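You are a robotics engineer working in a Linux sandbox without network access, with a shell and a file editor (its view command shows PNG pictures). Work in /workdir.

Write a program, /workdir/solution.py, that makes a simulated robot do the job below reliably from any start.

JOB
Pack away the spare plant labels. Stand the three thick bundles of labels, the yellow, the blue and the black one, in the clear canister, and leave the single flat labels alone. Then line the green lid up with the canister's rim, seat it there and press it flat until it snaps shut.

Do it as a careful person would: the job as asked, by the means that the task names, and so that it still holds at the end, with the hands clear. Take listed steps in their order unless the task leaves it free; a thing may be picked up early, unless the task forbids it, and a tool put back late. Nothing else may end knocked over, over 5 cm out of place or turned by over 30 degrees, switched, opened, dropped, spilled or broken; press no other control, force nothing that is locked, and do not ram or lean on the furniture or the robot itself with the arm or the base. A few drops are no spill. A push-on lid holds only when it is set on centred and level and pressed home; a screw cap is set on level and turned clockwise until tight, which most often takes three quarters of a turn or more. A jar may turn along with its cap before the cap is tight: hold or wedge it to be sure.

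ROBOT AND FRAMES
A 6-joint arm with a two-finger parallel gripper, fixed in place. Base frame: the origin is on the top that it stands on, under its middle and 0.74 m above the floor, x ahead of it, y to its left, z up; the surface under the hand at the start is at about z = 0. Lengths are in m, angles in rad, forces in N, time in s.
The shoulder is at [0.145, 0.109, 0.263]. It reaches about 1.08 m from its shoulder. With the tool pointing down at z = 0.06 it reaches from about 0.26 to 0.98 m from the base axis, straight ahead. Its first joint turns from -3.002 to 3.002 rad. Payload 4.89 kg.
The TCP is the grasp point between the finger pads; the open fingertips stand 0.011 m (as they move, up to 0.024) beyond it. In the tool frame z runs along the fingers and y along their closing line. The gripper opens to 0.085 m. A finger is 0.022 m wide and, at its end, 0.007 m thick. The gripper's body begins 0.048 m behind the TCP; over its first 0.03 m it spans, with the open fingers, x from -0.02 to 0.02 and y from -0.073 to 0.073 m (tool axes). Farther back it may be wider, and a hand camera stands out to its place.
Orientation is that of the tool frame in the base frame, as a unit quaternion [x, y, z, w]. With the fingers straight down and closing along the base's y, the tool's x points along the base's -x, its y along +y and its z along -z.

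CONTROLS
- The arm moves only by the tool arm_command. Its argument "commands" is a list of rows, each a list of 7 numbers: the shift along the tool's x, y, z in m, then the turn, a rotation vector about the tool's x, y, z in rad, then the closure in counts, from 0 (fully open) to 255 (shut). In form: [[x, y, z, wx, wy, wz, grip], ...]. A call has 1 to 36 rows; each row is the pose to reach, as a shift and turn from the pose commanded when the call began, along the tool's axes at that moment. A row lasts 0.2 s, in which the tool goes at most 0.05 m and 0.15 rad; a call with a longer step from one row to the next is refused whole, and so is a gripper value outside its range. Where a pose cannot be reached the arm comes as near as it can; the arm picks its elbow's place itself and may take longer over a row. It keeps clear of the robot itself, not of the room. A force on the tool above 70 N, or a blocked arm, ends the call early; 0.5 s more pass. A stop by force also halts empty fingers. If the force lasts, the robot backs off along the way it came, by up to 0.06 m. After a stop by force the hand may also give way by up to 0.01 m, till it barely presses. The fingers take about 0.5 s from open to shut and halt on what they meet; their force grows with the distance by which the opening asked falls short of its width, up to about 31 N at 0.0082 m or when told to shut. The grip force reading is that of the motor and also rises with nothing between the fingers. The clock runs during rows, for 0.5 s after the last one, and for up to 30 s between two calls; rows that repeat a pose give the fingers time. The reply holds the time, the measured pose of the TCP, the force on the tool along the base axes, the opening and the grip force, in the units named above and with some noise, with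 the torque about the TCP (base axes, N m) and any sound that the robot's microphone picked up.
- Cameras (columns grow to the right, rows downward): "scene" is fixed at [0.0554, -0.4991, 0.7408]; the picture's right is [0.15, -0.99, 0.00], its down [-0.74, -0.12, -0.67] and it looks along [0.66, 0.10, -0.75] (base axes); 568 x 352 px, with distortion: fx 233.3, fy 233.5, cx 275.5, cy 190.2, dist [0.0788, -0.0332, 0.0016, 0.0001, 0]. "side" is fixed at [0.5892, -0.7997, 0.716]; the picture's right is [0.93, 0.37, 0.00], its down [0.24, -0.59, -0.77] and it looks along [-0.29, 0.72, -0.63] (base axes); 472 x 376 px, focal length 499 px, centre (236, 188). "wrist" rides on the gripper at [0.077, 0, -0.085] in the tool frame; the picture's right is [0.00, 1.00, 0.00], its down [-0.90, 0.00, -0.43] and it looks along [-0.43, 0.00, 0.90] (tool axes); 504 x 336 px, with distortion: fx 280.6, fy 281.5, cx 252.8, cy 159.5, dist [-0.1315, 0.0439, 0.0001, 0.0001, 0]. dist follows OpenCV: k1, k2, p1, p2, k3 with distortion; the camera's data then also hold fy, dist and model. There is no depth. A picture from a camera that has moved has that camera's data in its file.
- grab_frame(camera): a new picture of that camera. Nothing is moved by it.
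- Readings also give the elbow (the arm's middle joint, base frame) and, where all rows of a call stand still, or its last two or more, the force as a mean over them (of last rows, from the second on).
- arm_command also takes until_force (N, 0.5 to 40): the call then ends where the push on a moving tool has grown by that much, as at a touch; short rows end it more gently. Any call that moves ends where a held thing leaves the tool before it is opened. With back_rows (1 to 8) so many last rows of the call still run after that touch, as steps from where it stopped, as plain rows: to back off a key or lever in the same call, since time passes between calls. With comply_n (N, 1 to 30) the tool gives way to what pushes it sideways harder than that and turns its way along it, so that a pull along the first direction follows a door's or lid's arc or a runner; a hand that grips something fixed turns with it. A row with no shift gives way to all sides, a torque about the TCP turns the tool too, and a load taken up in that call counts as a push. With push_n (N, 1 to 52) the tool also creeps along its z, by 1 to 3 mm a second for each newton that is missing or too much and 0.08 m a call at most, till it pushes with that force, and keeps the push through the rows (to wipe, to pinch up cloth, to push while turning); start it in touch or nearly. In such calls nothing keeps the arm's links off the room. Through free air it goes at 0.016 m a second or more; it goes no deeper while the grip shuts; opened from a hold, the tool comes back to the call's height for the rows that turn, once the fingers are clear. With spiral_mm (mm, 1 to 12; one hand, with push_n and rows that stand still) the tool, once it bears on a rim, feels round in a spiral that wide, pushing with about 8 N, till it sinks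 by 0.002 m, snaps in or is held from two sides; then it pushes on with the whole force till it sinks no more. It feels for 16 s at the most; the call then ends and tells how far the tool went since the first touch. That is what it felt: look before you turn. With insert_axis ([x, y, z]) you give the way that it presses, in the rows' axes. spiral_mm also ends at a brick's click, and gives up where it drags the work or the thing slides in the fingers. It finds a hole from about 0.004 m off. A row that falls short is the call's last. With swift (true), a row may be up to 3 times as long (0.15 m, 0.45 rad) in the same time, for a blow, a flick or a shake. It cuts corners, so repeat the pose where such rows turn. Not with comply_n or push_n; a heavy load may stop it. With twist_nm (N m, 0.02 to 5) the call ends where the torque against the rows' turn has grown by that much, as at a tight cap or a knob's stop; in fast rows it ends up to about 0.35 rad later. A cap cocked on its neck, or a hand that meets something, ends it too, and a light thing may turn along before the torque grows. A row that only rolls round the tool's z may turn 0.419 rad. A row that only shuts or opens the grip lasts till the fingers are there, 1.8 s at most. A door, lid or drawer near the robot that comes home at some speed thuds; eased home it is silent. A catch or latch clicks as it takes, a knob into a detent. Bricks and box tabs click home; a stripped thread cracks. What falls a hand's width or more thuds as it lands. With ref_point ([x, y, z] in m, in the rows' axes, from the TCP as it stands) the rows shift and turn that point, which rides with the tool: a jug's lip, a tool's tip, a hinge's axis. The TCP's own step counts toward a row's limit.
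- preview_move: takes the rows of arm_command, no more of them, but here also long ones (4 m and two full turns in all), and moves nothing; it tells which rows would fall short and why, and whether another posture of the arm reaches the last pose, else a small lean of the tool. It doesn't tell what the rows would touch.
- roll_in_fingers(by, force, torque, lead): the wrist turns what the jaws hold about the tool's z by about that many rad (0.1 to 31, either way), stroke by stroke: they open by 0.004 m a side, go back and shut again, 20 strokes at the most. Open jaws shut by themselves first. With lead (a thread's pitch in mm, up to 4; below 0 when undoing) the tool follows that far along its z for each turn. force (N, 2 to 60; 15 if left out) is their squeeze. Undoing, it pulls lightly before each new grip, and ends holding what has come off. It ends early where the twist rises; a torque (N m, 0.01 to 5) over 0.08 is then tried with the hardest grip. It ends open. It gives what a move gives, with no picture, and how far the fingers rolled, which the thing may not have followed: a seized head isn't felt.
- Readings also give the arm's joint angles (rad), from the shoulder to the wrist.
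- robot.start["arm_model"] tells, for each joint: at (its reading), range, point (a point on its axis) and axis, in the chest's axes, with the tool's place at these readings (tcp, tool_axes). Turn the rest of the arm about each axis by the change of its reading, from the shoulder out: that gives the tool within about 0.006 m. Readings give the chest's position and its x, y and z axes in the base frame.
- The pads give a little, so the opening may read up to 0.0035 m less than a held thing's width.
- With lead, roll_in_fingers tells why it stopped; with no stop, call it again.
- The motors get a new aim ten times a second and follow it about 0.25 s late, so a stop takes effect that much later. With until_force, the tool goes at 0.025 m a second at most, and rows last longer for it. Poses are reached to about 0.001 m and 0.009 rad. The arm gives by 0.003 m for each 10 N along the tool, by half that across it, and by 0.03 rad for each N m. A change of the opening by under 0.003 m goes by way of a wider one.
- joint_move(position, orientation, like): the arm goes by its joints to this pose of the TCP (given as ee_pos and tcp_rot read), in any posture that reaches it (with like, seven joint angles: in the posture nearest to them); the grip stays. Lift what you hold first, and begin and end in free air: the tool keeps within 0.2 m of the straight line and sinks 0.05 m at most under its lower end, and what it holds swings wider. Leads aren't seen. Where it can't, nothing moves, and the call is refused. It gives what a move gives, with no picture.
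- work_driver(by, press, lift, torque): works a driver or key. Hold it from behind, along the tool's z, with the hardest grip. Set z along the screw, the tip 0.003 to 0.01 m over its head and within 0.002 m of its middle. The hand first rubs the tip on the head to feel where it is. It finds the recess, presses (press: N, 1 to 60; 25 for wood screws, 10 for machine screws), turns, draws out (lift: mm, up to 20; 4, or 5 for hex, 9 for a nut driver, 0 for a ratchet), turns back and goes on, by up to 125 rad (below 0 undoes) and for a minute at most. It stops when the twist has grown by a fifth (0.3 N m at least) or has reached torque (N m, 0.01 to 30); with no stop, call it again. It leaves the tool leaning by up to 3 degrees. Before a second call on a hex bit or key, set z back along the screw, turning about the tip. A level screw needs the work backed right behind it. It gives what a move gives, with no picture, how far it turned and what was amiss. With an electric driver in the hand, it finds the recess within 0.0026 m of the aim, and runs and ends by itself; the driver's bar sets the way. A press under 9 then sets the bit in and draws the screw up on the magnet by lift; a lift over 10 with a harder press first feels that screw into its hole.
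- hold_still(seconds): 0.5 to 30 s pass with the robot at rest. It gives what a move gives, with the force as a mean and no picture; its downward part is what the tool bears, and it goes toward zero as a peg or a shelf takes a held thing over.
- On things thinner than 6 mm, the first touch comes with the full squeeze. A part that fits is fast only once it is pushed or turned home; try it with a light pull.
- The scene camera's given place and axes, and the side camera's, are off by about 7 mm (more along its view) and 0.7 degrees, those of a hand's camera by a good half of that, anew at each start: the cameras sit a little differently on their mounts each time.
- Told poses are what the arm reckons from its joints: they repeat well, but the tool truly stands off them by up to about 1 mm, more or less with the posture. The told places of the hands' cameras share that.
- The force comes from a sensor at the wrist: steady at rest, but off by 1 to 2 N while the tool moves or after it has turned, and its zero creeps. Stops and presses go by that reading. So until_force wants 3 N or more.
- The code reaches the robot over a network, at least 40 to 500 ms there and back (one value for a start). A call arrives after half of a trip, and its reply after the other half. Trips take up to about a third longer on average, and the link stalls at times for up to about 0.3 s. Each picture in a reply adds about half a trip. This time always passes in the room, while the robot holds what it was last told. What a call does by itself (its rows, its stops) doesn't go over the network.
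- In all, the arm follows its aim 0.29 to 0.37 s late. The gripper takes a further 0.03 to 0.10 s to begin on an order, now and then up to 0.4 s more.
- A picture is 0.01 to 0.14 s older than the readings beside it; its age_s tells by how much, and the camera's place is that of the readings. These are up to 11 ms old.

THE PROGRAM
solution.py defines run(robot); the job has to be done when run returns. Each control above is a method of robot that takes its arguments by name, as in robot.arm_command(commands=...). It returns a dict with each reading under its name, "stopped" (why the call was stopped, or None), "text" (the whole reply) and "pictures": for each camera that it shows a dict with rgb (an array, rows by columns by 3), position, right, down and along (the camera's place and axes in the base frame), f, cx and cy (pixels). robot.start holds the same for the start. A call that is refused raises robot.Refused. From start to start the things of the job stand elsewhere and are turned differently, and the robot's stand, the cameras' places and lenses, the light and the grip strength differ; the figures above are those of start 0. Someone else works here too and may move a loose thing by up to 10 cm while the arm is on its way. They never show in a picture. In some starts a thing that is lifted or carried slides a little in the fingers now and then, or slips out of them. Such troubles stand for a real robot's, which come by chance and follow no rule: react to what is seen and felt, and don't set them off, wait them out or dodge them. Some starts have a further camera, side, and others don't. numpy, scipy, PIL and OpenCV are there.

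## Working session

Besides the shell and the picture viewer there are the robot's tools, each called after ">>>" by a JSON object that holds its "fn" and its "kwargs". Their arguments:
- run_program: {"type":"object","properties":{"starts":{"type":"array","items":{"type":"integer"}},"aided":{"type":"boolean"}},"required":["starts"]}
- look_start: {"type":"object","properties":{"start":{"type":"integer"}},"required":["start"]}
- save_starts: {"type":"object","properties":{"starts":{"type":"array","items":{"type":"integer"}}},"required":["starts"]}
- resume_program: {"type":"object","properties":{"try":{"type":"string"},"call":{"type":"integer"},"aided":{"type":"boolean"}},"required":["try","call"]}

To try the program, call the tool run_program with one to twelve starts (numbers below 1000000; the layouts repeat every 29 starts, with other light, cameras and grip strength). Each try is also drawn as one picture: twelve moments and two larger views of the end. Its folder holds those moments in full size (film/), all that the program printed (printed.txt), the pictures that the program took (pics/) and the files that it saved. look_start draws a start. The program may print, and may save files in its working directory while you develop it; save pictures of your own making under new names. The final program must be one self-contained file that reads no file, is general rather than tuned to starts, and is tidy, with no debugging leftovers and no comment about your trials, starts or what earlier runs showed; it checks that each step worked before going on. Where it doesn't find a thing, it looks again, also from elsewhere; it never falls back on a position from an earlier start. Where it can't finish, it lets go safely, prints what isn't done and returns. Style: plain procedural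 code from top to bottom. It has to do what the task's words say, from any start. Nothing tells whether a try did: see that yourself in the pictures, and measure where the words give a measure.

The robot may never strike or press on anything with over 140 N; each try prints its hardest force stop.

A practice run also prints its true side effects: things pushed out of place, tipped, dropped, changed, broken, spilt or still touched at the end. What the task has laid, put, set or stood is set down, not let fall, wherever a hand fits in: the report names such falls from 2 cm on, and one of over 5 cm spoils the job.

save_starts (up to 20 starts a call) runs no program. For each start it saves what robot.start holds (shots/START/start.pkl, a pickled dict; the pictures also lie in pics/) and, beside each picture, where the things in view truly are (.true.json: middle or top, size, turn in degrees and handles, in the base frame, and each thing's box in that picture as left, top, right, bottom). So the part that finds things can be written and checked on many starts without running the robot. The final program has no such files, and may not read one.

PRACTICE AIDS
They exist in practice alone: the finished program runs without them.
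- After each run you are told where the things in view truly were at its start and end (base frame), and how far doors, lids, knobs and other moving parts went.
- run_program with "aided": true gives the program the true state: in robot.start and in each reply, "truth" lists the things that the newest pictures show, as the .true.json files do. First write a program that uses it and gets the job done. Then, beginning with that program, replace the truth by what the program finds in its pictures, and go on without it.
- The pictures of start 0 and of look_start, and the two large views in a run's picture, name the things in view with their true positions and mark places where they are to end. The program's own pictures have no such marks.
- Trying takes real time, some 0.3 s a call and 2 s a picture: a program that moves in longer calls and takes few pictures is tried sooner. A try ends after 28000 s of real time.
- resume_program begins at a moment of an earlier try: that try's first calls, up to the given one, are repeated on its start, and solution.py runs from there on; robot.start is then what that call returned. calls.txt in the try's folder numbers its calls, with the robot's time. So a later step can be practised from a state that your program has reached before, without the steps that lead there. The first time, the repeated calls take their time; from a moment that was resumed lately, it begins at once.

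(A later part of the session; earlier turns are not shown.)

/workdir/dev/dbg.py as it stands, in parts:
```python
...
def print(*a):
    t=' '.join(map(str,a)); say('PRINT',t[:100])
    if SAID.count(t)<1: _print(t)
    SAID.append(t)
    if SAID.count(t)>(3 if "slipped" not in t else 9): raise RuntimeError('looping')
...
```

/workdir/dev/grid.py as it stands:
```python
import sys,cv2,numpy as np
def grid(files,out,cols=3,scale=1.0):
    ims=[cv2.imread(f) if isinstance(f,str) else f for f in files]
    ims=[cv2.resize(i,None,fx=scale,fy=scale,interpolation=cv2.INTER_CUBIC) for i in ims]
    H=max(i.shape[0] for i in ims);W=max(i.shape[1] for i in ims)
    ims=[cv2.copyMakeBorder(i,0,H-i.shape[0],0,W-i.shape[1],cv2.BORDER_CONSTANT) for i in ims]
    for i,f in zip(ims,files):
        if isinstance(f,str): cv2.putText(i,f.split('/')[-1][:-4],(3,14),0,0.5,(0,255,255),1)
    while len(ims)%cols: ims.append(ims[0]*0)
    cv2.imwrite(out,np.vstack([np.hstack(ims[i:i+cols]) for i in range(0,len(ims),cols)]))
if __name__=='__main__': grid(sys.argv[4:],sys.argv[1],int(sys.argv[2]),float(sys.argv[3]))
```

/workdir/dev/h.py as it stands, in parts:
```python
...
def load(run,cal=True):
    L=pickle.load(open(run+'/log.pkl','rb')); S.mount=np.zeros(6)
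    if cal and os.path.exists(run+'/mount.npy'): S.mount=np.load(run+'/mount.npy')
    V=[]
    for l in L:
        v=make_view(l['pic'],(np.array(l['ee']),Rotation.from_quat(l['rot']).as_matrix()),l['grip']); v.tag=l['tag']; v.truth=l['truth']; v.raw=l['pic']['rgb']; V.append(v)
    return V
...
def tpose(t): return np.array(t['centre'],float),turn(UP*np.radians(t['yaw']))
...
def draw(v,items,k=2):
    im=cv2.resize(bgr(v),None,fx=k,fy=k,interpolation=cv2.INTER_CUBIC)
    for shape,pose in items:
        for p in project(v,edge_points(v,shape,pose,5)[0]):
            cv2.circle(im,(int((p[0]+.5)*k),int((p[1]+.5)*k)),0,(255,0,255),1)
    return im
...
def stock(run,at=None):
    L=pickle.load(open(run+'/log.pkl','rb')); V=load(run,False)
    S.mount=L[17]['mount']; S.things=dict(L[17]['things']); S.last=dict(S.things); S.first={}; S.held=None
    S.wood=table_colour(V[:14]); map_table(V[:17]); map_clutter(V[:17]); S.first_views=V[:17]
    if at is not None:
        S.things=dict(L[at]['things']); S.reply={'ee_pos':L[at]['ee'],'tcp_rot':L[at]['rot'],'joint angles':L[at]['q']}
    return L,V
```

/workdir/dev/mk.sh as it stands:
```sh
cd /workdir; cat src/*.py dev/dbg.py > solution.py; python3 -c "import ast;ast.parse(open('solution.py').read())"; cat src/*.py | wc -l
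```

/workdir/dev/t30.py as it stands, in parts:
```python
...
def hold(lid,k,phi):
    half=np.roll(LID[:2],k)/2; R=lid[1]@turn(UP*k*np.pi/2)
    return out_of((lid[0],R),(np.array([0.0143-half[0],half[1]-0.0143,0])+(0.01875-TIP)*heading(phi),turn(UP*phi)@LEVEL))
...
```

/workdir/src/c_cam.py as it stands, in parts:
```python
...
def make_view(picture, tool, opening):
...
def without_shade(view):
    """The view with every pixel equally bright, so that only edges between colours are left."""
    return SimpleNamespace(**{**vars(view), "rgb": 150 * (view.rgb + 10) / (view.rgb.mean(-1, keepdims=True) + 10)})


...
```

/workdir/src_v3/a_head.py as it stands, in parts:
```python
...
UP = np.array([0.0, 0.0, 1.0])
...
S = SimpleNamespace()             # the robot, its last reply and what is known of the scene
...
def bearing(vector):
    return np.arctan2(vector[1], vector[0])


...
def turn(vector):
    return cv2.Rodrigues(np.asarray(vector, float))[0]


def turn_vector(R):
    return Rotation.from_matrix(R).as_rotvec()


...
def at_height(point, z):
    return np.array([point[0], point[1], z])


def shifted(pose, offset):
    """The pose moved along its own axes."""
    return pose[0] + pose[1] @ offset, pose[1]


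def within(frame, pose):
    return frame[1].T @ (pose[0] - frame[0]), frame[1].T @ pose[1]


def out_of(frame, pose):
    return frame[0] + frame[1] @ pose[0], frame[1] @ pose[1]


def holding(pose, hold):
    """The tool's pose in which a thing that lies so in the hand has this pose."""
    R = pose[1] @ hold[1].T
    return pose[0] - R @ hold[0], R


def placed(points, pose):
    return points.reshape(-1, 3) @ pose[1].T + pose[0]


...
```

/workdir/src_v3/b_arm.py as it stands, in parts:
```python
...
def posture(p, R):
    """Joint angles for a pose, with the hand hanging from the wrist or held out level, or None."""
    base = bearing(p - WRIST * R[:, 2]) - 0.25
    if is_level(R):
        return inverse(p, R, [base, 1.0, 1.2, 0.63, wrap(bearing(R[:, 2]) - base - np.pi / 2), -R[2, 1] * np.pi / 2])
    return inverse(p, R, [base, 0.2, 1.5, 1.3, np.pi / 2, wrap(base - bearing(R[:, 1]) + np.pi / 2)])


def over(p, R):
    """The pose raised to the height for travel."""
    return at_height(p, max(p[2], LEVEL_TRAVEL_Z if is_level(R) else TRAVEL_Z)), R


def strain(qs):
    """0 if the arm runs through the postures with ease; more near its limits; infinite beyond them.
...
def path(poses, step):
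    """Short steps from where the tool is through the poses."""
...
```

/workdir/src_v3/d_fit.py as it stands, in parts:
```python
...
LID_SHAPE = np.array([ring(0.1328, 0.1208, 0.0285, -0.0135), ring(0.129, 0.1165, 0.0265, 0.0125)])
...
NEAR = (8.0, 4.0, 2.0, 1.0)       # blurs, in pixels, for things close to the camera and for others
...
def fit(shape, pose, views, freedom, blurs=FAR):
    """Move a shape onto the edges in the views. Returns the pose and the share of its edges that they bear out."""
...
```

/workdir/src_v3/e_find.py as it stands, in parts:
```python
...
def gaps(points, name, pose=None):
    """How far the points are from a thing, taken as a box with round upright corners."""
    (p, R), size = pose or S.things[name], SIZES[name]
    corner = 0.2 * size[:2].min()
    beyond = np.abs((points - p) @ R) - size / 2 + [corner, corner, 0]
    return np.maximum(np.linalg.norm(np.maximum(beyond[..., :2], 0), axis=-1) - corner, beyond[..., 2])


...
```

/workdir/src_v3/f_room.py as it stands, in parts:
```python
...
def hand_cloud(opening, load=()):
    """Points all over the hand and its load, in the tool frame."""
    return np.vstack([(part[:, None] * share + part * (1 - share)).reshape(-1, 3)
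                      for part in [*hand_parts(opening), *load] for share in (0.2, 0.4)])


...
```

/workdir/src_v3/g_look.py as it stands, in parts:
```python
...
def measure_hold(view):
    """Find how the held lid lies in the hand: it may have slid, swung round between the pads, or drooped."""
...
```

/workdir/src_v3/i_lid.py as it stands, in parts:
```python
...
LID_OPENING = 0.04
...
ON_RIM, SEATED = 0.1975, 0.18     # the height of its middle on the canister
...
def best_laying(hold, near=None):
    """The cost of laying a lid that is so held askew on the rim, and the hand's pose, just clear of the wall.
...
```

```bash
cd /workdir && md5sum solution.py && ls runs/082_start1007 runs/082_start1007/film && tail -n 8 runs/082_start1007/calls.txt && echo && tail -n 8 runs/082_start1008/calls.txt && echo && tail -n 8 runs/082_start1000/calls.txt; python3 -c "
from PIL import Image; print(Image.open('runs/082_start1007/film.png').size)"
```

```text
e16ff46cf71c78a5bc1e7ae792f8d231  solution.py
runs/082_start1007:
calls.txt
film
film.png
pics
printed.txt
solution.py

runs/082_start1007/film:
00_0s.png
01_24s.png
02_48s.png
03_71s.png
04_107s.png
05_136s.png
06_175s.png
07_222s.png
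08_278s.png
09_327s.png
10_406s.png
11_478s.png
237 464.5 s arm_command
238 464.8 s grab_frame
239 467.1 s arm_command
240 469.3 s arm_command
241 471.5 s arm_command
242 474.0 s arm_command
243 475.6 s arm_command
244 478.1 s arm_command

261 471.0 s arm_command
262 471.2 s grab_frame
263 473.3 s arm_command
264 475.3 s arm_command
265 477.3 s arm_command
266 479.7 s arm_command
267 481.1 s arm_command
268 483.5 s arm_command

263 488.2 s arm_command
264 488.4 s grab_frame
265 490.8 s arm_command
266 492.9 s arm_command
267 494.9 s arm_command
268 497.4 s arm_command
269 498.9 s arm_command
270 501.3 s arm_command
(1280, 1000)
```

View /workdir/runs/082_start1007/film.png

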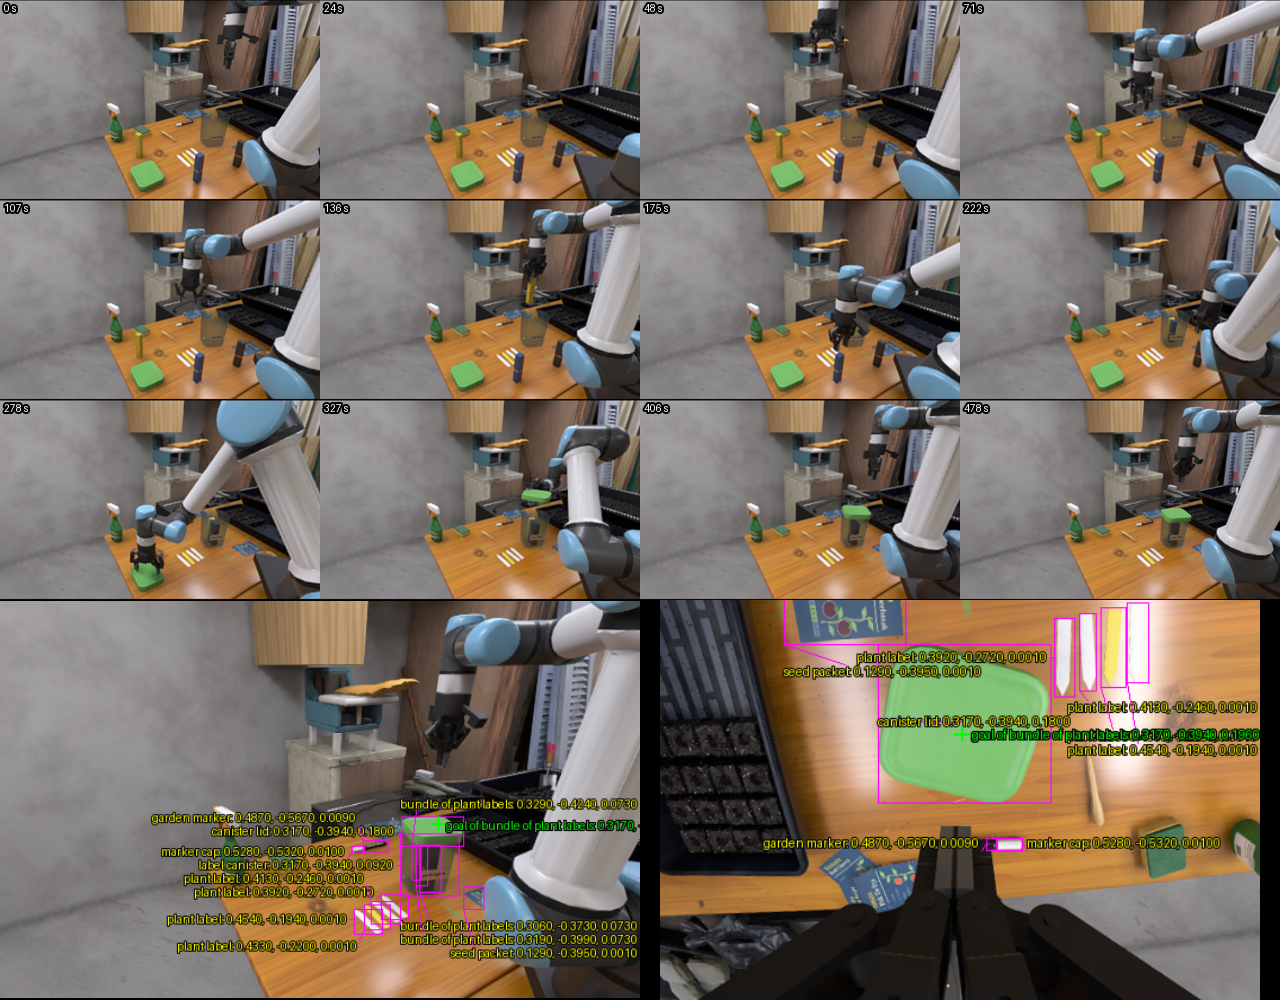

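>>> {"fn": "run_program", "kwargs": {"starts": [1012,1013,1014,1015,1016,1017,1018,1019,1020]}}

```text
start 1012: the program ran to its end; ended at 1995 s after 1247 calls; force stops 0; side effects: label bundle on the floor; picture: runs/083_start1012/film.png
truly, at the start (base frame, m): bundle of plant labels middle [0.653, -0.159, 0.069], turned -45.0 degrees; label canister middle [0.289, -0.469, 0.092], turned 99.0 degrees; bundle of plant labels middle [0.359, -0.322, 0.069], turned 54.0 degrees; bundle of plant labels middle [0.409, -0.119, 0.069], turned -179.0 degrees; plant mister trigger middle [0.894, -0.278, 0.18], turned to -0.0 degrees (shut 0.0, open 20.0); wooden dibber middle [0.56, -0.373, 0.007], turned -141.0 degrees; sponge middle [0.739, -0.371, 0.016]; plant label middle [0.433, -0.22, 0.001], turned 133.0 degrees; plant label middle [0.454, -0.194, 0.001], turned 138.0 degrees; plant mister middle [0.866, -0.265, 0.112], turned 155.0 degrees; plant label middle [0.413, -0.246, 0.001], turned 140.0 degrees; plant label middle [0.392, -0.272, 0.001], turned 133.0 degrees
truly, at the end (base frame, m): bundle of plant labels middle [0.265, -0.473, 0.073], turned -168.0 degrees; label canister middle [0.257, -0.474, 0.092], turned 102.0 degrees; bundle of plant labels middle [0.615, 0.742, -0.727], turned 130.0 degrees; bundle of plant labels middle [0.24, -0.479, 0.073], turned -168.0 degrees
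truly, parts that move: plant mister trigger turns from 0 (shut) to 20 (open) degrees: -0 at the start, -0 to -0 on the way, -0 at the end; seed packet flap turns from 0 (shut) to 180 (open) degrees: 0 at the start, 0 to 0 on the way, 0 at the end
the blue bundle slipped out
the blue bundle slipped out
the blue bundle slipped out
the bundle met something in the canister
the canister is not where it was
the black bundle slipped out
the black bundle is not where it was
the black bundle slipped out
the bundle met something in the canister
the canister is not where it was
the bundle met something in the canister
the canister is not where it was
the black bundle slipped out
the black bundle is not to be seen
the black bundle is not to be seen
the black bundle is not to be seen
the black bundle is not to be seen
the black bundle is not to be seen
the black bundle is not to be seen
the black bundle is not to be seen
the black bundle is not to be seen
the black bundle is not to be seen
the black bundle is not to be seen
the black bundle is not to be seen
the black bundle is not to be seen
Not done: the black bundle does not stand in the canister.
Not done: the lid is not snapped shut.

start 1013: the program ran to its end; ended at 446 s after 240 calls; force stops 0; side effects: none; picture: runs/083_start1013/film.png
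truly, at the start (base frame, m): bundle of plant labels middle [0.626, -0.305, 0.069], turned 46.0 degrees; label canister middle [0.363, -0.514, 0.092], turned 98.0 degrees; bundle of plant labels middle [0.218, -0.471, 0.069], turned 54.0 degrees; bundle of plant labels middle [0.526, -0.25, 0.069], turned -46.0 degrees; wooden dibber middle [0.525, -0.408, 0.007], turned -141.0 degrees; plant mister trigger middle [0.859, -0.313, 0.18], turned to -0.0 degrees (shut 0.0, open 20.0); marker cap middle [0.493, -0.567, 0.01], turned 131.0 degrees; sponge middle [0.704, -0.407, 0.016]; plant label middle [0.378, -0.281, 0.001], turned 140.0 degrees; plant label middle [0.357, -0.308, 0.001], turned 133.0 degrees; plant label middle [0.398, -0.255, 0.001], turned 133.0 degrees; plant label middle [0.419, -0.229, 0.001], turned 138.0 degrees
truly, at the end (base frame, m): bundle of plant labels middle [0.392, -0.51, 0.073], turned 7.0 degrees; label canister middle [0.363, -0.515, 0.092], turned 97.0 degrees; bundle of plant labels middle [0.332, -0.519, 0.073], turned 8.0 degrees; bundle of plant labels middle [0.362, -0.514, 0.073], turned 7.0 degrees; canister lid middle [0.363, -0.515, 0.179], turned -83.0 degrees; garden marker middle [0.452, -0.602, 0.009], turned 131.0 degrees; marker cap middle [0.493, -0.567, 0.01], turned 131.0 degrees; wooden dibber middle [0.525, -0.408, 0.007], turned -141.0 degrees; plant label middle [0.357, -0.308, 0.001], turned 133.0 degrees; seed packet middle [0.405, -0.75, 0.02], turned 140.0 degrees; plant label middle [0.378, -0.281, 0.001], turned 140.0 degrees
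truly, parts that move: plant mister trigger turns from 0 (shut) to 20 (open) degrees: -0 at the start, -0 to -0 on the way, -0 at the end
Done: the three bundles stand in the canister, and its lid has snapped shut.

start 1014: the program ran to its end; ended at 498 s after 270 calls; force stops 0; side effects: none; picture: runs/083_start1014/film.png
truly, at the start (base frame, m): bundle of plant labels middle [0.705, -0.272, 0.069], turned 14.0 degrees; label canister middle [0.267, -0.475, 0.092], turned 19.0 degrees; bundle of plant labels middle [0.274, -0.293, 0.069], turned 111.0 degrees; bundle of plant labels middle [0.359, -0.028, 0.069], turned 16.0 degrees
truly, at the end (base frame, m): bundle of plant labels middle [0.277, -0.504, 0.073], turned -71.0 degrees; label canister middle [0.267, -0.475, 0.092], turned 20.0 degrees; bundle of plant labels middle [0.257, -0.448, 0.073], turned 110.0 degrees; bundle of plant labels middle [0.267, -0.475, 0.073], turned -70.0 degrees; canister lid middle [0.267, -0.475, 0.179], turned -160.0 degrees; soil block middle [0.115, -0.618, 0.026], turned 131.0 degrees; seed packet middle [0.129, -0.395, 0.001], turned -49.0 degrees; soil block middle [0.154, -0.663, 0.026], turned 130.0 degrees; soil block middle [0.189, -0.703, 0.026], turned 132.0 degrees; soil block middle [0.078, -0.649, 0.026], turned 131.0 degrees; garden marker middle [0.487, -0.567, 0.009], turned 131.0 degrees; soil block middle [0.117, -0.694, 0.026], turned 132.0 degrees; soil block middle [0.225, -0.744, 0.026], turned 131.0 degrees; plant label middle [0.392, -0.272, 0.001], turned 133.0 degrees
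truly, parts that move: plant mister trigger turns from 0 (shut) to 20 (open) degrees: -0 at the start, -0 to -0 on the way, -0 at the end; soil blocker plunger slides from 0 (shut) to 53 (open) mm: -0 at the start, -0 to -0 on the way, -0 at the end; seed packet flap turns from 0 (shut) to 180 (open) degrees: 0 at the start, 0 to 0 on the way, 0 at the end
Done: the three bundles stand in the canister, and its lid has snapped shut.

start 1015: the program ran to its end; ended at 456 s after 263 calls; force stops 0; side effects: none; picture: runs/083_start1015/film.png
truly, at the start (base frame, m): bundle of plant labels middle [0.588, -0.18, 0.069], turned -57.0 degrees; label canister middle [0.363, -0.44, 0.092], turned 174.0 degrees; bundle of plant labels middle [0.224, -0.248, 0.069], turned 169.0 degrees; bundle of plant labels middle [0.479, -0.091, 0.069], turned 156.0 degrees
truly, at the end (base frame, m): bundle of plant labels middle [0.367, -0.411, 0.073], turned -96.0 degrees; label canister middle [0.363, -0.44, 0.092], turned 174.0 degrees; bundle of plant labels middle [0.36, -0.47, 0.073], turned -95.0 degrees; bundle of plant labels middle [0.364, -0.441, 0.073], turned 84.0 degrees; canister lid middle [0.363, -0.44, 0.179], turned -5.0 degrees; garden marker middle [0.487, -0.567, 0.009], turned 131.0 degrees; marker cap middle [0.528, -0.532, 0.01], turned 131.0 degrees; plant label middle [0.392, -0.272, 0.001], turned 133.0 degrees; plant label middle [0.413, -0.246, 0.001], turned 140.0 degrees; wooden dibber middle [0.56, -0.373, 0.007], turned -141.0 degrees; plant label middle [0.433, -0.22, 0.001], turned 133.0 degrees; seed packet middle [0.129, -0.395, 0.001], turned -49.0 degrees
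truly, parts that move: plant mister trigger turns from 0 (shut) to 20 (open) degrees: -0 at the start, -0 to -0 on the way, -0 at the end
Done: the three bundles stand in the canister, and its lid has snapped shut.

start 1016: the program ran to its end; ended at 418 s after 244 calls; force stops 0; side effects: none; picture: runs/083_start1016/film.png
truly, at the start (base frame, m): bundle of plant labels middle [0.452, 0.051, 0.069], turned 21.0 degrees; label canister middle [0.529, -0.262, 0.092], turned -1.0 degrees; bundle of plant labels middle [0.301, -0.177, 0.069], turned 88.0 degrees; bundle of plant labels middle [0.385, -0.126, 0.069], turned -156.0 degrees
truly, at the end (base frame, m): bundle of plant labels middle [0.53, -0.294, 0.073], turned -92.0 degrees; label canister middle [0.53, -0.262, 0.092], turned -1.0 degrees; bundle of plant labels middle [0.531, -0.238, 0.073], turned 88.0 degrees; bundle of plant labels middle [0.532, -0.267, 0.073], turned -91.0 degrees; canister lid middle [0.53, -0.262, 0.18], turned 179.0 degrees; plant label middle [0.47, -0.115, 0.001], turned 178.0 degrees; plant label middle [0.466, -0.082, 0.001], turned -175.0 degrees; garden marker middle [0.745, -0.257, 0.009], turned 176.0 degrees; seed packet middle [0.371, -0.388, 0.001], turned -4.0 degrees; marker cap middle [0.749, -0.203, 0.01], turned 176.0 degrees; plant label middle [0.462, -0.049, 0.001], turned 178.0 degrees; wooden dibber middle [0.66, -0.067, 0.007], turned -96.0 degrees
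truly, parts that move: soil blocker plunger slides from 0 (shut) to 53 (open) mm: -0 at the start, -0 to -0 on the way, -0 at the end; plant mister trigger turns from 0 (shut) to 20 (open) degrees: -0 at the start, -0 to -0 on the way, -0 at the end
Done: the three bundles stand in the canister, and its lid has snapped shut.

start 1017: the program ran to its end; ended at 461 s after 268 calls; force stops 0; side effects: none; picture: runs/083_start1017/film.png
truly, at the start (base frame, m): bundle of plant labels middle [0.745, -0.167, 0.069], turned 47.0 degrees; label canister middle [0.327, -0.54, 0.092], turned -19.0 degrees; bundle of plant labels middle [0.15, -0.304, 0.069], turned -167.0 degrees; bundle of plant labels middle [0.325, -0.202, 0.069], turned -175.0 degrees; canister lid middle [0.559, -0.078, 0.014], turned 135.0 degrees; plant mister trigger middle [0.859, -0.313, 0.18], turned to -0.0 degrees (shut 0.0, open 20.0)
truly, at the end (base frame, m): bundle of plant labels middle [0.337, -0.513, 0.073], turned 71.0 degrees; label canister middle [0.328, -0.54, 0.092], turned -19.0 degrees; bundle of plant labels middle [0.317, -0.569, 0.073], turned -110.0 degrees; bundle of plant labels middle [0.327, -0.54, 0.073], turned -110.0 degrees; canister lid middle [0.328, -0.54, 0.179], turned 161.0 degrees; garden marker middle [0.452, -0.602, 0.009], turned 131.0 degrees; marker cap middle [0.493, -0.567, 0.01], turned 131.0 degrees; seed packet middle [0.405, -0.75, 0.02], turned 140.0 degrees; soil block middle [0.119, -0.698, 0.026], turned 130.0 degrees; soil block middle [0.154, -0.739, 0.026], turned 132.0 degrees; wooden dibber middle [0.525, -0.408, 0.007], turned -141.0 degrees; plant label middle [0.357, -0.308, 0.001], turned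 133.0 degrees; soil block middle [0.079, -0.653, 0.026], turned 131.0 degrees; soil block middle [0.189, -0.78, 0.026], turned 131.0 degrees
truly, parts that move: plant mister trigger turns from 0 (shut) to 20 (open) degrees: -0 at the start, -0 to -0 on the way, -0 at the end; soil blocker plunger slides from 0 (shut) to 53 (open) mm: -0 at the start, -0 to -0 on the way, -0 at the end
Done: the three bundles stand in the canister, and its lid has snapped shut.

start 1018: the program ran to its end; ended at 626 s after 360 calls; force stops 0; side effects: none; picture: runs/083_start1018/film.png
truly, at the start (base frame, m): bundle of plant labels middle [0.644, -0.342, 0.069], turned -36.0 degrees; label canister middle [0.408, -0.472, 0.092], turned -46.0 degrees; bundle of plant labels middle [0.274, -0.338, 0.069], turned 59.0 degrees; bundle of plant labels middle [0.537, -0.24, 0.069], turned 16.0 degrees; plant label middle [0.392, -0.272, 0.001], turned 133.0 degrees; plant label middle [0.413, -0.246, 0.001], turned 140.0 degrees; plant label middle [0.433, -0.22, 0.001], turned 133.0 degrees; plant label middle [0.454, -0.194, 0.001], turned 138.0 degrees
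truly, at the end (base frame, m): bundle of plant labels middle [0.427, -0.451, 0.073], turned -134.0 degrees; label canister middle [0.408, -0.472, 0.092], turned -45.0 degrees; bundle of plant labels middle [0.387, -0.493, 0.073], turned 45.0 degrees; bundle of plant labels middle [0.407, -0.472, 0.073], turned 45.0 degrees; canister lid middle [0.408, -0.472, 0.179], turned -44.0 degrees; garden marker middle [0.487, -0.567, 0.009], turned 131.0 degrees; marker cap middle [0.528, -0.532, 0.01], turned 131.0 degrees; wooden dibber middle [0.56, -0.373, 0.007], turned -141.0 degrees; plant label middle [0.392, -0.272, 0.001], turned 133.0 degrees; plant label middle [0.413, -0.246, 0.001], turned 140.0 degrees; seed packet middle [0.441, -0.715, 0.02], turned 140.0 degrees
truly, parts that move: plant mister trigger turns from 0 (shut) to 20 (open) degrees: -0 at the start, -0 to -0 on the way, -0 at the end
there is no room to lay the lid down in this hold
there is no room to lay the lid down in this hold
there is no room to lay the lid down in this hold
Done: the three bundles stand in the canister, and its lid has snapped shut.

start 1019: the program ran to its end; ended at 433 s after 244 calls; force stops 0; side effects: none; picture: runs/083_start1019/film.png
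truly, at the start (base frame, m): bundle of plant labels middle [0.61, 0.147, 0.069], turned -65.0 degrees; label canister middle [0.506, -0.122, 0.092], turned 167.0 degrees; bundle of plant labels middle [0.303, -0.222, 0.069], turned -160.0 degrees; bundle of plant labels middle [0.451, 0.223, 0.069], turned -172.0 degrees
truly, at the end (base frame, m): bundle of plant labels middle [0.5, -0.152, 0.073], turned -102.0 degrees; label canister middle [0.506, -0.122, 0.092], turned 168.0 degrees; bundle of plant labels middle [0.513, -0.097, 0.073], turned -103.0 degrees; bundle of plant labels middle [0.507, -0.126, 0.073], turned 78.0 degrees; canister lid middle [0.506, -0.122, 0.179], turned 168.0 degrees; plant label middle [0.47, 0.035, 0.001], turned 178.0 degrees; seed packet middle [0.371, -0.238, 0.001], turned -4.0 degrees; plant label middle [0.466, 0.068, 0.001], turned -175.0 degrees; garden marker middle [0.745, -0.107, 0.009], turned 176.0 degrees; plant label middle [0.462, 0.101, 0.001], turned 178.0 degrees; marker cap middle [0.749, -0.053, 0.01], turned 176.0 degrees
truly, parts that move: soil blocker plunger slides from 0 (shut) to 53 (open) mm: -0 at the start, -0 to -0 on the way, -0 at the end; plant mister trigger turns from 0 (shut) to 20 (open) degrees: -0 at the start, -0 to -0 on the way, -0 at the end; seed packet flap turns from 0 (shut) to 180 (open) degrees: 0 at the start, 0 to 0 on the way, 0 at the end
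Done: the three bundles stand in the canister, and its lid has snapped shut.

start 1020: the program ran to its end; ended at 460 s after 247 calls; force stops 0; side effects: none; picture: runs/083_start1020/film.png
truly, at the start (base frame, m): bundle of plant labels middle [0.461, -0.301, 0.069], turned 139.0 degrees; label canister middle [0.378, -0.433, 0.092], turned -133.0 degrees; bundle of plant labels middle [0.246, -0.277, 0.069], turned -157.0 degrees; bundle of plant labels middle [0.515, -0.142, 0.069], turned 33.0 degrees; canister lid middle [0.594, -0.042, 0.014], turned 135.0 degrees
truly, at the end (base frame, m): bundle of plant labels middle [0.401, -0.454, 0.073], turned 137.0 degrees; label canister middle [0.378, -0.434, 0.092], turned -133.0 degrees; bundle of plant labels middle [0.357, -0.415, 0.073], turned 137.0 degrees; bundle of plant labels middle [0.379, -0.435, 0.073], turned -42.0 degrees; canister lid middle [0.378, -0.433, 0.18], turned -132.0 degrees; garden marker middle [0.487, -0.567, 0.009], turned 131.0 degrees; plant label middle [0.392, -0.272, 0.001], turned 133.0 degrees; marker cap middle [0.528, -0.532, 0.01], turned 131.0 degrees; plant label middle [0.413, -0.246, 0.001], turned 140.0 degrees; wooden dibber middle [0.56, -0.373, 0.007], turned -141.0 degrees; plant label middle [0.433, -0.22, 0.001], turned 133.0 degrees
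truly, parts that move: plant mister trigger turns from 0 (shut) to 20 (open) degrees: -0 at the start, -0 to -0 on the way, -0 at the end
Done: the three bundles stand in the canister, and its lid has snapped shut.
```

```bash
cd /workdir && cp solution.py clean_v3.py && sh dev/mk.sh
```

```text
1476
```

View /workdir/runs/083_start1012/film.png

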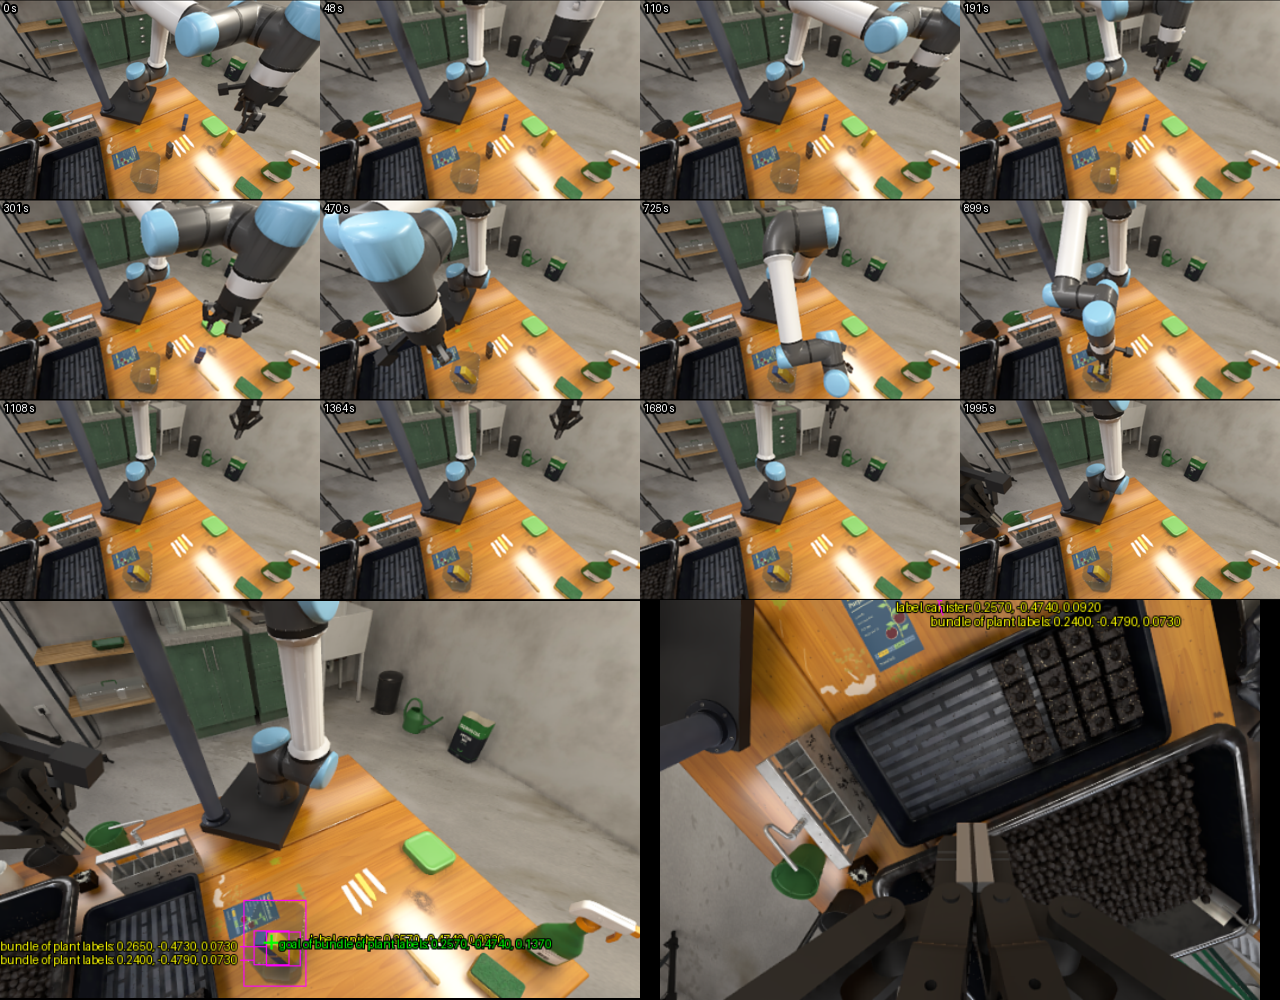

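>>> {"fn": "run_program", "kwargs": {"starts": [1012,1018], "aided": true}}

```text
start 1012: the program ran to its end; ended at 633 s after 330 calls; force stops 0; side effects: none; picture: runs/084_start1012/film.png
truly, at the start (base frame, m): bundle of plant labels middle [0.653, -0.159, 0.069], turned -45.0 degrees; label canister middle [0.289, -0.469, 0.092], turned 99.0 degrees; bundle of plant labels middle [0.359, -0.322, 0.069], turned 54.0 degrees; bundle of plant labels middle [0.409, -0.119, 0.069], turned -179.0 degrees; plant mister trigger middle [0.894, -0.278, 0.18], turned to -0.0 degrees (shut 0.0, open 20.0); wooden dibber middle [0.56, -0.373, 0.007], turned -141.0 degrees; sponge middle [0.739, -0.371, 0.016]; plant label middle [0.433, -0.22, 0.001], turned 133.0 degrees; plant label middle [0.454, -0.194, 0.001], turned 138.0 degrees; plant mister middle [0.866, -0.265, 0.112], turned 155.0 degrees; plant label middle [0.413, -0.246, 0.001], turned 140.0 degrees; plant label middle [0.392, -0.272, 0.001], turned 133.0 degrees
truly, at the end (base frame, m): bundle of plant labels middle [0.318, -0.463, 0.073], turned -169.0 degrees; label canister middle [0.289, -0.469, 0.092], turned 100.0 degrees; bundle of plant labels middle [0.261, -0.475, 0.073], turned 10.0 degrees; bundle of plant labels middle [0.288, -0.47, 0.073], turned 9.0 degrees; canister lid middle [0.289, -0.469, 0.18], turned 100.0 degrees; seed packet middle [0.129, -0.395, 0.001], turned -49.0 degrees; soil block middle [0.115, -0.618, 0.026], turned 131.0 degrees; soil block middle [0.154, -0.663, 0.026], turned 130.0 degrees; garden marker middle [0.487, -0.567, 0.009], turned 131.0 degrees; plant label middle [0.385, -0.281, 0.001], turned 138.0 degrees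; soil block middle [0.189, -0.703, 0.026], turned 132.0 degrees; marker cap middle [0.528, -0.532, 0.01], turned 131.0 degrees; soil block middle [0.078, -0.649, 0.026], turned 131.0 degrees
truly, parts that move: plant mister trigger turns from 0 (shut) to 20 (open) degrees: -0 at the start, -0 to -0 on the way, -0 at the end; seed packet flap turns from 0 (shut) to 180 (open) degrees: 0 at the start, 0 to 0 on the way, 0 at the end
the blue bundle slipped out
Done: the three bundles stand in the canister, and its lid has snapped shut.

start 1018: the program ran to its end; ended at 513 s after 285 calls; force stops 0; side effects: none; picture: runs/084_start1018/film.png
truly, at the start (base frame, m): bundle of plant labels middle [0.644, -0.342, 0.069], turned -36.0 degrees; label canister middle [0.408, -0.472, 0.092], turned -46.0 degrees; bundle of plant labels middle [0.274, -0.338, 0.069], turned 59.0 degrees; bundle of plant labels middle [0.537, -0.24, 0.069], turned 16.0 degrees; plant label middle [0.392, -0.272, 0.001], turned 133.0 degrees; plant label middle [0.413, -0.246, 0.001], turned 140.0 degrees; plant label middle [0.433, -0.22, 0.001], turned 133.0 degrees; plant label middle [0.454, -0.194, 0.001], turned 138.0 degrees
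truly, at the end (base frame, m): bundle of plant labels middle [0.428, -0.452, 0.073], turned -136.0 degrees; label canister middle [0.408, -0.472, 0.092], turned -46.0 degrees; bundle of plant labels middle [0.387, -0.492, 0.073], turned 45.0 degrees; bundle of plant labels middle [0.406, -0.473, 0.073], turned 44.0 degrees; canister lid middle [0.427, 0.212, 0.014], turned 100.0 degrees
truly, parts that move: plant mister trigger turns from 0 (shut) to 20 (open) degrees: -0 at the start, -0 to -0 on the way, -0 at the end
there is no room to lay the lid down in this hold
r('looping')
                                                       ^^^^^^^^^^^^^^^^^^^^^^^^^^^^^
RuntimeError: looping
```

```bash
cd /workdir && grep -v "confirm\|search" runs/084_start1018/trace.txt | cut -c1-150 | sed -n '8,40p'; cat dev/h.py; ls runs/083_start1012/pics | wc -l; ls runs/083_start1012/pics | head -4; cat runs/083_start1012/pics/$(ls runs/083_start1012/pics | grep json | sed -n 5p)
```

```text
28 214s fetch_lid
28 214s slide_lid
30 254s fetch_lid
31 273s lay_lid
33 287s measure_hold
33 287s   hold [-68.   0.  34.] e[7 0 0] y-1.1 t0/0
33 287s put_lid_back
33 304s   TROUBLE there is no room to lay the lid down in this hold
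33 304s PRINT there is no room to lay the lid down in this hold
36 324s fetch_lid
37 344s lay_lid
39 356s measure_hold
39 356s   hold [-69.  -0.  37.] e[10 -2  0] y-1.6 t1/0
39 356s put_lid_back
39 373s   TROUBLE there is no room to lay the lid down in this hold
39 373s PRINT there is no room to lay the lid down in this hold
42 393s fetch_lid
43 413s lay_lid
45 426s measure_hold
45 426s   hold [-67.   1.  34.] e[ 6 -1  0] y-2.0 t0/0
45 426s put_lid_back
45 443s   TROUBLE there is no room to lay the lid down in this hold
45 443s PRINT there is no room to lay the lid down in this hold
48 463s fetch_lid
49 483s lay_lid
51 496s measure_hold
51 496s   hold [-68.  -0.  34.] e[ 6 -1  0] y-2.5 t0/0
51 496s put_lid_back
51 512s   TROUBLE there is no room to lay the lid down in this hold
51 512s PRINT there is no room to lay the lid down in this hold
51 512s Traceback (most recent call last):
  File "solution.py", line 1440, in attempt
    return step(*arguments)
import pickle,glob,sys,time,os
sys.path.insert(0,'/workdir/dev')
for f in sorted(glob.glob('/workdir/src/*.py')): exec(compile(open(f).read(),f,'exec'))
from grid import grid as montage
RUNS=sorted(glob.glob('/workdir/runs/018_*')+glob.glob('/workdir/runs/025_*'),key=lambda r:int(r.split('start')[1]))
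def load(run,cal=True):
    L=pickle.load(open(run+'/log.pkl','rb')); S.mount=np.zeros(6)
    if cal and os.path.exists(run+'/mount.npy'): S.mount=np.load(run+'/mount.npy')
    V=[]
    for l in L:
        v=make_view(l['pic'],(np.array(l['ee']),Rotation.from_quat(l['rot']).as_matrix()),l['grip']); v.tag=l['tag']; v.truth=l['truth']; v.raw=l['pic']['rgb']; V.append(v)
    return V
def truths(V,name):
    out=[]
    for v in V:
        for t in v.truth or []:
            if name in t['name'] and all(np.linalg.norm(np.array(t['centre'])-o['centre'])>0.01 for o in out): out.append(t)
    return out
def bgr(v): return np.ascontiguousarray(v.raw[...,::-1])
np.set_printoptions(suppress=True,linewidth=200)
def tpose(t): return np.array(t['centre'],float),turn(UP*np.radians(t['yaw']))
def yaw_of(pose): return np.degrees(bearing(pose[1][:,0]))
def err(pose,t,per=180): return np.r_[(pose[0]-t['centre'])*1000,(yaw_of(pose)-t["yaw"]+per/2)%per-per/2]
def draw(v,items,k=2):
    im=cv2.resize(bgr(v),None,fx=k,fy=k,interpolation=cv2.INTER_CUBIC)
    for shape,pose in items:
        for p in project(v,edge_points(v,shape,pose,5)[0]):
            cv2.circle(im,(int((p[0]+.5)*k),int((p[1]+.5)*k)),0,(255,0,255),1)
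    return im
S.mount=np.zeros(6); S.tried=[]; S.last={}; S.first={}; S.snapped=False
load_arm_model(pickle.load(open('/workdir/shots/1/start.pkl','rb')))
def stock(run,at=None):
    L=pickle.load(open(run+'/log.pkl','rb')); V=load(run,False)
    S.mount=L[17]['mount']; S.things=dict(L[17]['things']); S.last=dict(S.things); S.first={}; S.held=None
    S.wood=table_colour(V[:14]); map_table(V[:17]); map_clutter(V[:17]); S.first_views=V[:17]
    if at is not None:
        S.things=dict(L[at]['things']); S.reply={'ee_pos':L[at]['ee'],'tcp_rot':L[at]['rot'],'joint angles':L[at]['q']}
    return L,V
658
000_scene.json
000_scene.png
000_side.json
000_side.png
{"position": [0.2039, -0.512, 0.6], "right": [-0.3707, 0.9287, 0.0006], "down": [0.8393, 0.3347, 0.4284], "along": [0.3977, 0.1593, -0.9036], "f": 280.6, "cx": 252.8, "cy": 159.5, "fy": 281.5, "dist": [-0.1315, 0.0439, 0.0001, 0.0001, 0], "model": "radial", "age_s": 0.046}
```

```bash
cd /workdir && cat > dev/t40.py <<'E'
exec(open('/workdir/dev/h.py').read())
run='/workdir/runs/084_start1018'
L,V=stock(run,33); ims=[]
for i in (33,39):
    v=V[i]; S.hold=L[i]['hold']; nominal=S.hold; S.things=dict(L[i]['things'])
    t=[t for t in v.truth if 'lid' in t['name']][0]
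    print('nominal',1000*nominal[0],'true',1000*within(v.tool,tpose(t))[0], best_laying(nominal)[0])
    measure_hold(without_shade(v)); print('measured',1000*S.hold[0],best_laying(S.hold)[0],best_laying(S.hold,v.tool[1])[0])
    ims.append(draw(v,[(LID_SHAPE,out_of(v.tool,S.hold))],1.3)); ims.append(draw(v,[(LID_SHAPE,out_of(v.tool,nominal))],1.3))
cv2.imwrite('/workdir/out/a.png',np.vstack([np.hstack(ims[:2]),np.hstack(ims[2:])]))
E
python3 dev/t40.py
```

```text
nominal [-65.64108891   0.12950343  28.88809821] true [-64.35553314   0.19803002  28.2132263 ] 2.319144851907781
measured [-68.70291084   0.02659714  33.46591796] 2.547195419230696 inf
nominal [-64.81852474  -0.17992889  29.35039818] true [-63.42281152  -0.30168317  28.93503009] 2.3315698178360975
measured [-67.56802802  -0.1440294   34.20353629] 2.5926415677900407 inf
```

View /workdir/out/a.png

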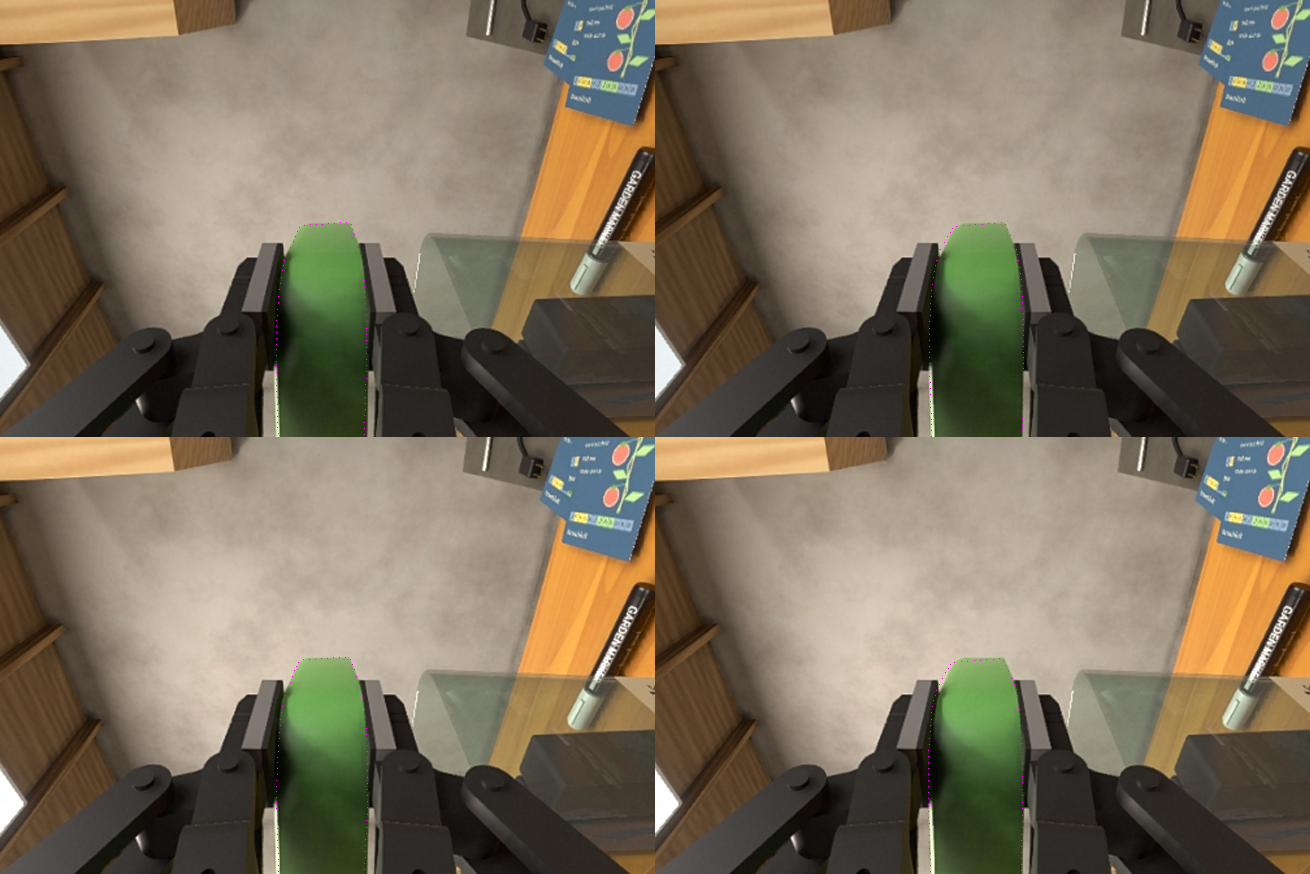

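```bash
cd /workdir && cat > dev/t41.py <<'E'
exec(open('/workdir/dev/h.py').read())
run='/workdir/runs/084_start1018'
L,V=stock(run,33); v=V[33]; S.hold=L[33]['hold']; nominal=S.hold
measure_hold(without_shade(v)); p,axes=S.things['canister']; print(v.tool[0],np.degrees(bearing(v.tool[1][:,2])))
for hold in (nominal,S.hold):
  print(np.degrees(turn_vector(hold[1]@nominal[1].T)))
  for angle, flip in product(np.radians(np.r_[-65:-20:5, 25:70:5]), (0, np.pi)):
    centred = holding((at_height(p, ON_RIM), turn(UP * (angle + flip)) @ axes), hold)
    d=np.linalg.norm(turn_vector(centred[1] @ v.tool[1].T))
    if d>0.35: continue
    g=[gaps(placed(hand_cloud(LID_OPENING), shifted(centred, o * np.array([0.97, 0, -0.26]))), "canister").min() for o in (0.006,0.01,0.016,0.02)]
    hand=shifted(centred, 0.01 * np.array([0.97, 0, -0.26])); back=shifted(hand,[0,0,-0.055])
    print('%.0f %.2f'%(np.degrees(angle),d),np.round(1000*np.array(g),1),[strain([posture(*x)]) for x in (hand,back,over(*back))],np.round(posture(*over(*back)),2))
E
python3 dev/t41.py
```

```text
[ 0.3376 -0.5073  0.2379] -40.78375180359934
[0. 0. 0.]
-65 0.00 [ 5.   8.9 14.9 18.8] [np.float64(0.0), np.float64(0.1499291598631296), np.float64(0.14991988694765945)] [-1.85 -0.01  2.3   0.71 -0.43  1.57]Traceback (most recent call last):
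  File "/workdir/dev/t41.py", line 13, in <module>
    print('%.0f %.2f'%(np.degrees(angle),d),np.round(1000*np.array(g),1),[strain([posture(*x)]) for x in (hand,back,over(*back))],np.round(posture(*over(*back)),2))
                                                                                                                                  ~~~~~~~~^^^^^^^^^^^^^^^^^^^^^^^^^
    return _wrapfunc(a, 'round', decimals=decimals, out=out)
    return _wrapit(obj, method, *args, **kwds)
    result = getattr(arr, method)(*args, **kwds)
TypeError: unsupported operand type(s) for *: 'NoneType' and 'float'
```

```bash
cd /workdir && cat > dev/t42.py <<'E'
exec(open('/workdir/dev/h.py').read())
rows=[]
for run in sorted(glob.glob('/workdir/runs/07[46]_*')+glob.glob('/workdir/runs/08[14]_*')):
    if not os.path.exists(run+'/log.pkl'): continue
    L=pickle.load(open(run+'/log.pkl','rb'))
    idx=[i for i,l in enumerate(L) if l['tag']=='lay_lid' and L[i-1]['tag']=='lay_lid']
    for i in idx:
        l=L[i]; S.mount=l['mount']; v=make_view(l['pic'],(np.array(l['ee']),Rotation.from_quat(l['rot']).as_matrix()),l['grip'])
        T=[t for t in l['truth'] or [] if 'lid' in t['name']]
        if not T: continue
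        true=within(v.tool,tpose(T[0]))[0]; S.hold=nom=l['hold']; w=without_shade(v)
        s0=fit(LID_SHAPE,out_of(v.tool,nom),[w],np.diag([.0005,.0005,.0005,.01,.01,.01]),NEAR[2:])
        measure_hold(w); s1=fit(LID_SHAPE,out_of(v.tool,S.hold),[w],np.eye(6)*1e-5,NEAR[3:])[1]
        print(run[-13:],'nom',np.round(1000*(nom[0]-true)).astype(int),'tight',np.round(1000*(within(v.tool,s0[0])[0]-true)).astype(int),'%.2f'%s0[1],'meas',np.round(1000*(S.hold[0]-true)).astype(int),'%.2f'%s1)
E
python3 dev/t42.py
```

```text
ns/074_start0 nom [1 0 0] tight [ 0  0 -1] 0.31 meas [1 0 0] 0.24
s/074_start11 nom [-1  0  0] tight [-1  0  0] 0.53 meas [-2 -1  4] 0.59
s/074_start12 nom [0 0 0] tight [0 0 0] 0.34 meas [-1 -1  5] 0.58
s/074_start14 nom [0 0 2] tight [0 0 2] 0.58 meas [ 0 -1  2] 0.64
s/074_start17 nom [ 0 -1  0] tight [ 0 -1  0] 0.39 meas [-3 -1  4] 0.51
s/074_start21 nom [0 1 2] tight [0 1 2] 0.45 meas [-3  0  7] 0.57
ns/074_start9 nom [0 0 1] tight [0 0 1] 0.46 meas [-2 -1  5] 0.55
/076_start100 nom [1 0 1] tight [1 0 1] 0.46 meas [-2  0  5] 0.56
/076_start101 nom [ 0  0 -1] tight [ 0  0 -1] 0.50 meas [-3 -1  3] 0.58
/076_start102 nom [ 3 -1  5] tight [ 3 -2  5] 0.00 meas [ 3 -1  5] 0.00
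/076_start103 nom [-1 -1 -1] tight [ 0 -1 -1] 0.32 meas [ 0 -1  0] 0.54
/076_start104 nom [1 0 0] tight [1 0 0] 0.41 meas [1 0 0] 0.33
/076_start105 nom [ 0 -1 -1] tight [ 0 -1 -1] 0.53 meas [-1 -1  0] 0.59
/076_start106 nom [ 8 -1 -6] tight [ 8 -1 -6] 0.11 meas [ 2 -1 -2] 0.51
/076_start107 nom [13  0  5] tight [13  0  5] 0.01 meas [ 6  0 -4] 0.61
/076_start108 nom [ 0  0 -1] tight [ 0  0 -1] 0.40 meas [-3  0  4] 0.51
/076_start109 nom [1 0 1] tight [1 0 1] 0.58 meas [0 0 5] 0.65
/076_start111 nom [ 0  0 -1] tight [ 0  0 -1] 0.28 meas [0 0 4] 0.63
/081_start110 nom [-1  0  0] tight [-1  0  0] 0.18 meas [-2  0  5] 0.65
/081_start112 nom [ 0 -2 -9] tight [ 0 -2 -9] 0.20 meas [ 1 -2 -2] 0.63
/081_start113 nom [-1  0  0] tight [-1  0  1] 0.38 meas [0 1 2] 0.55
/081_start114 nom [ -1  -2 -11] tight [ -1  -2 -11] 0.17 meas [-2 -2  4] 0.66
s/081_start13 nom [1 0 4] tight [0 0 4] 0.32 meas [-3  0  7] 0.60
s/081_start23 nom [-1  0  0] tight [-1  0  0] 0.19 meas [-2  0  5] 0.72
084_start1012 nom [-2  1 -5] tight [-2  1 -5] 0.15 meas [-1  1  5] 0.69
084_start1018 nom [-1  0  1] tight [-1  0  1] 0.50 meas [-4  0  5] 0.58
084_start1018 nom [-1  0  0] tight [-1  0  1] 0.41 meas [-5  0  9] 0.64
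084_start1018 nom [-1  0  0] tight [0 1 0] 0.47 meas [-4  0  5] 0.61
084_start1018 nom [0 0 0] tight [0 0 0] 0.45 meas [-4  0  5] 0.62
```

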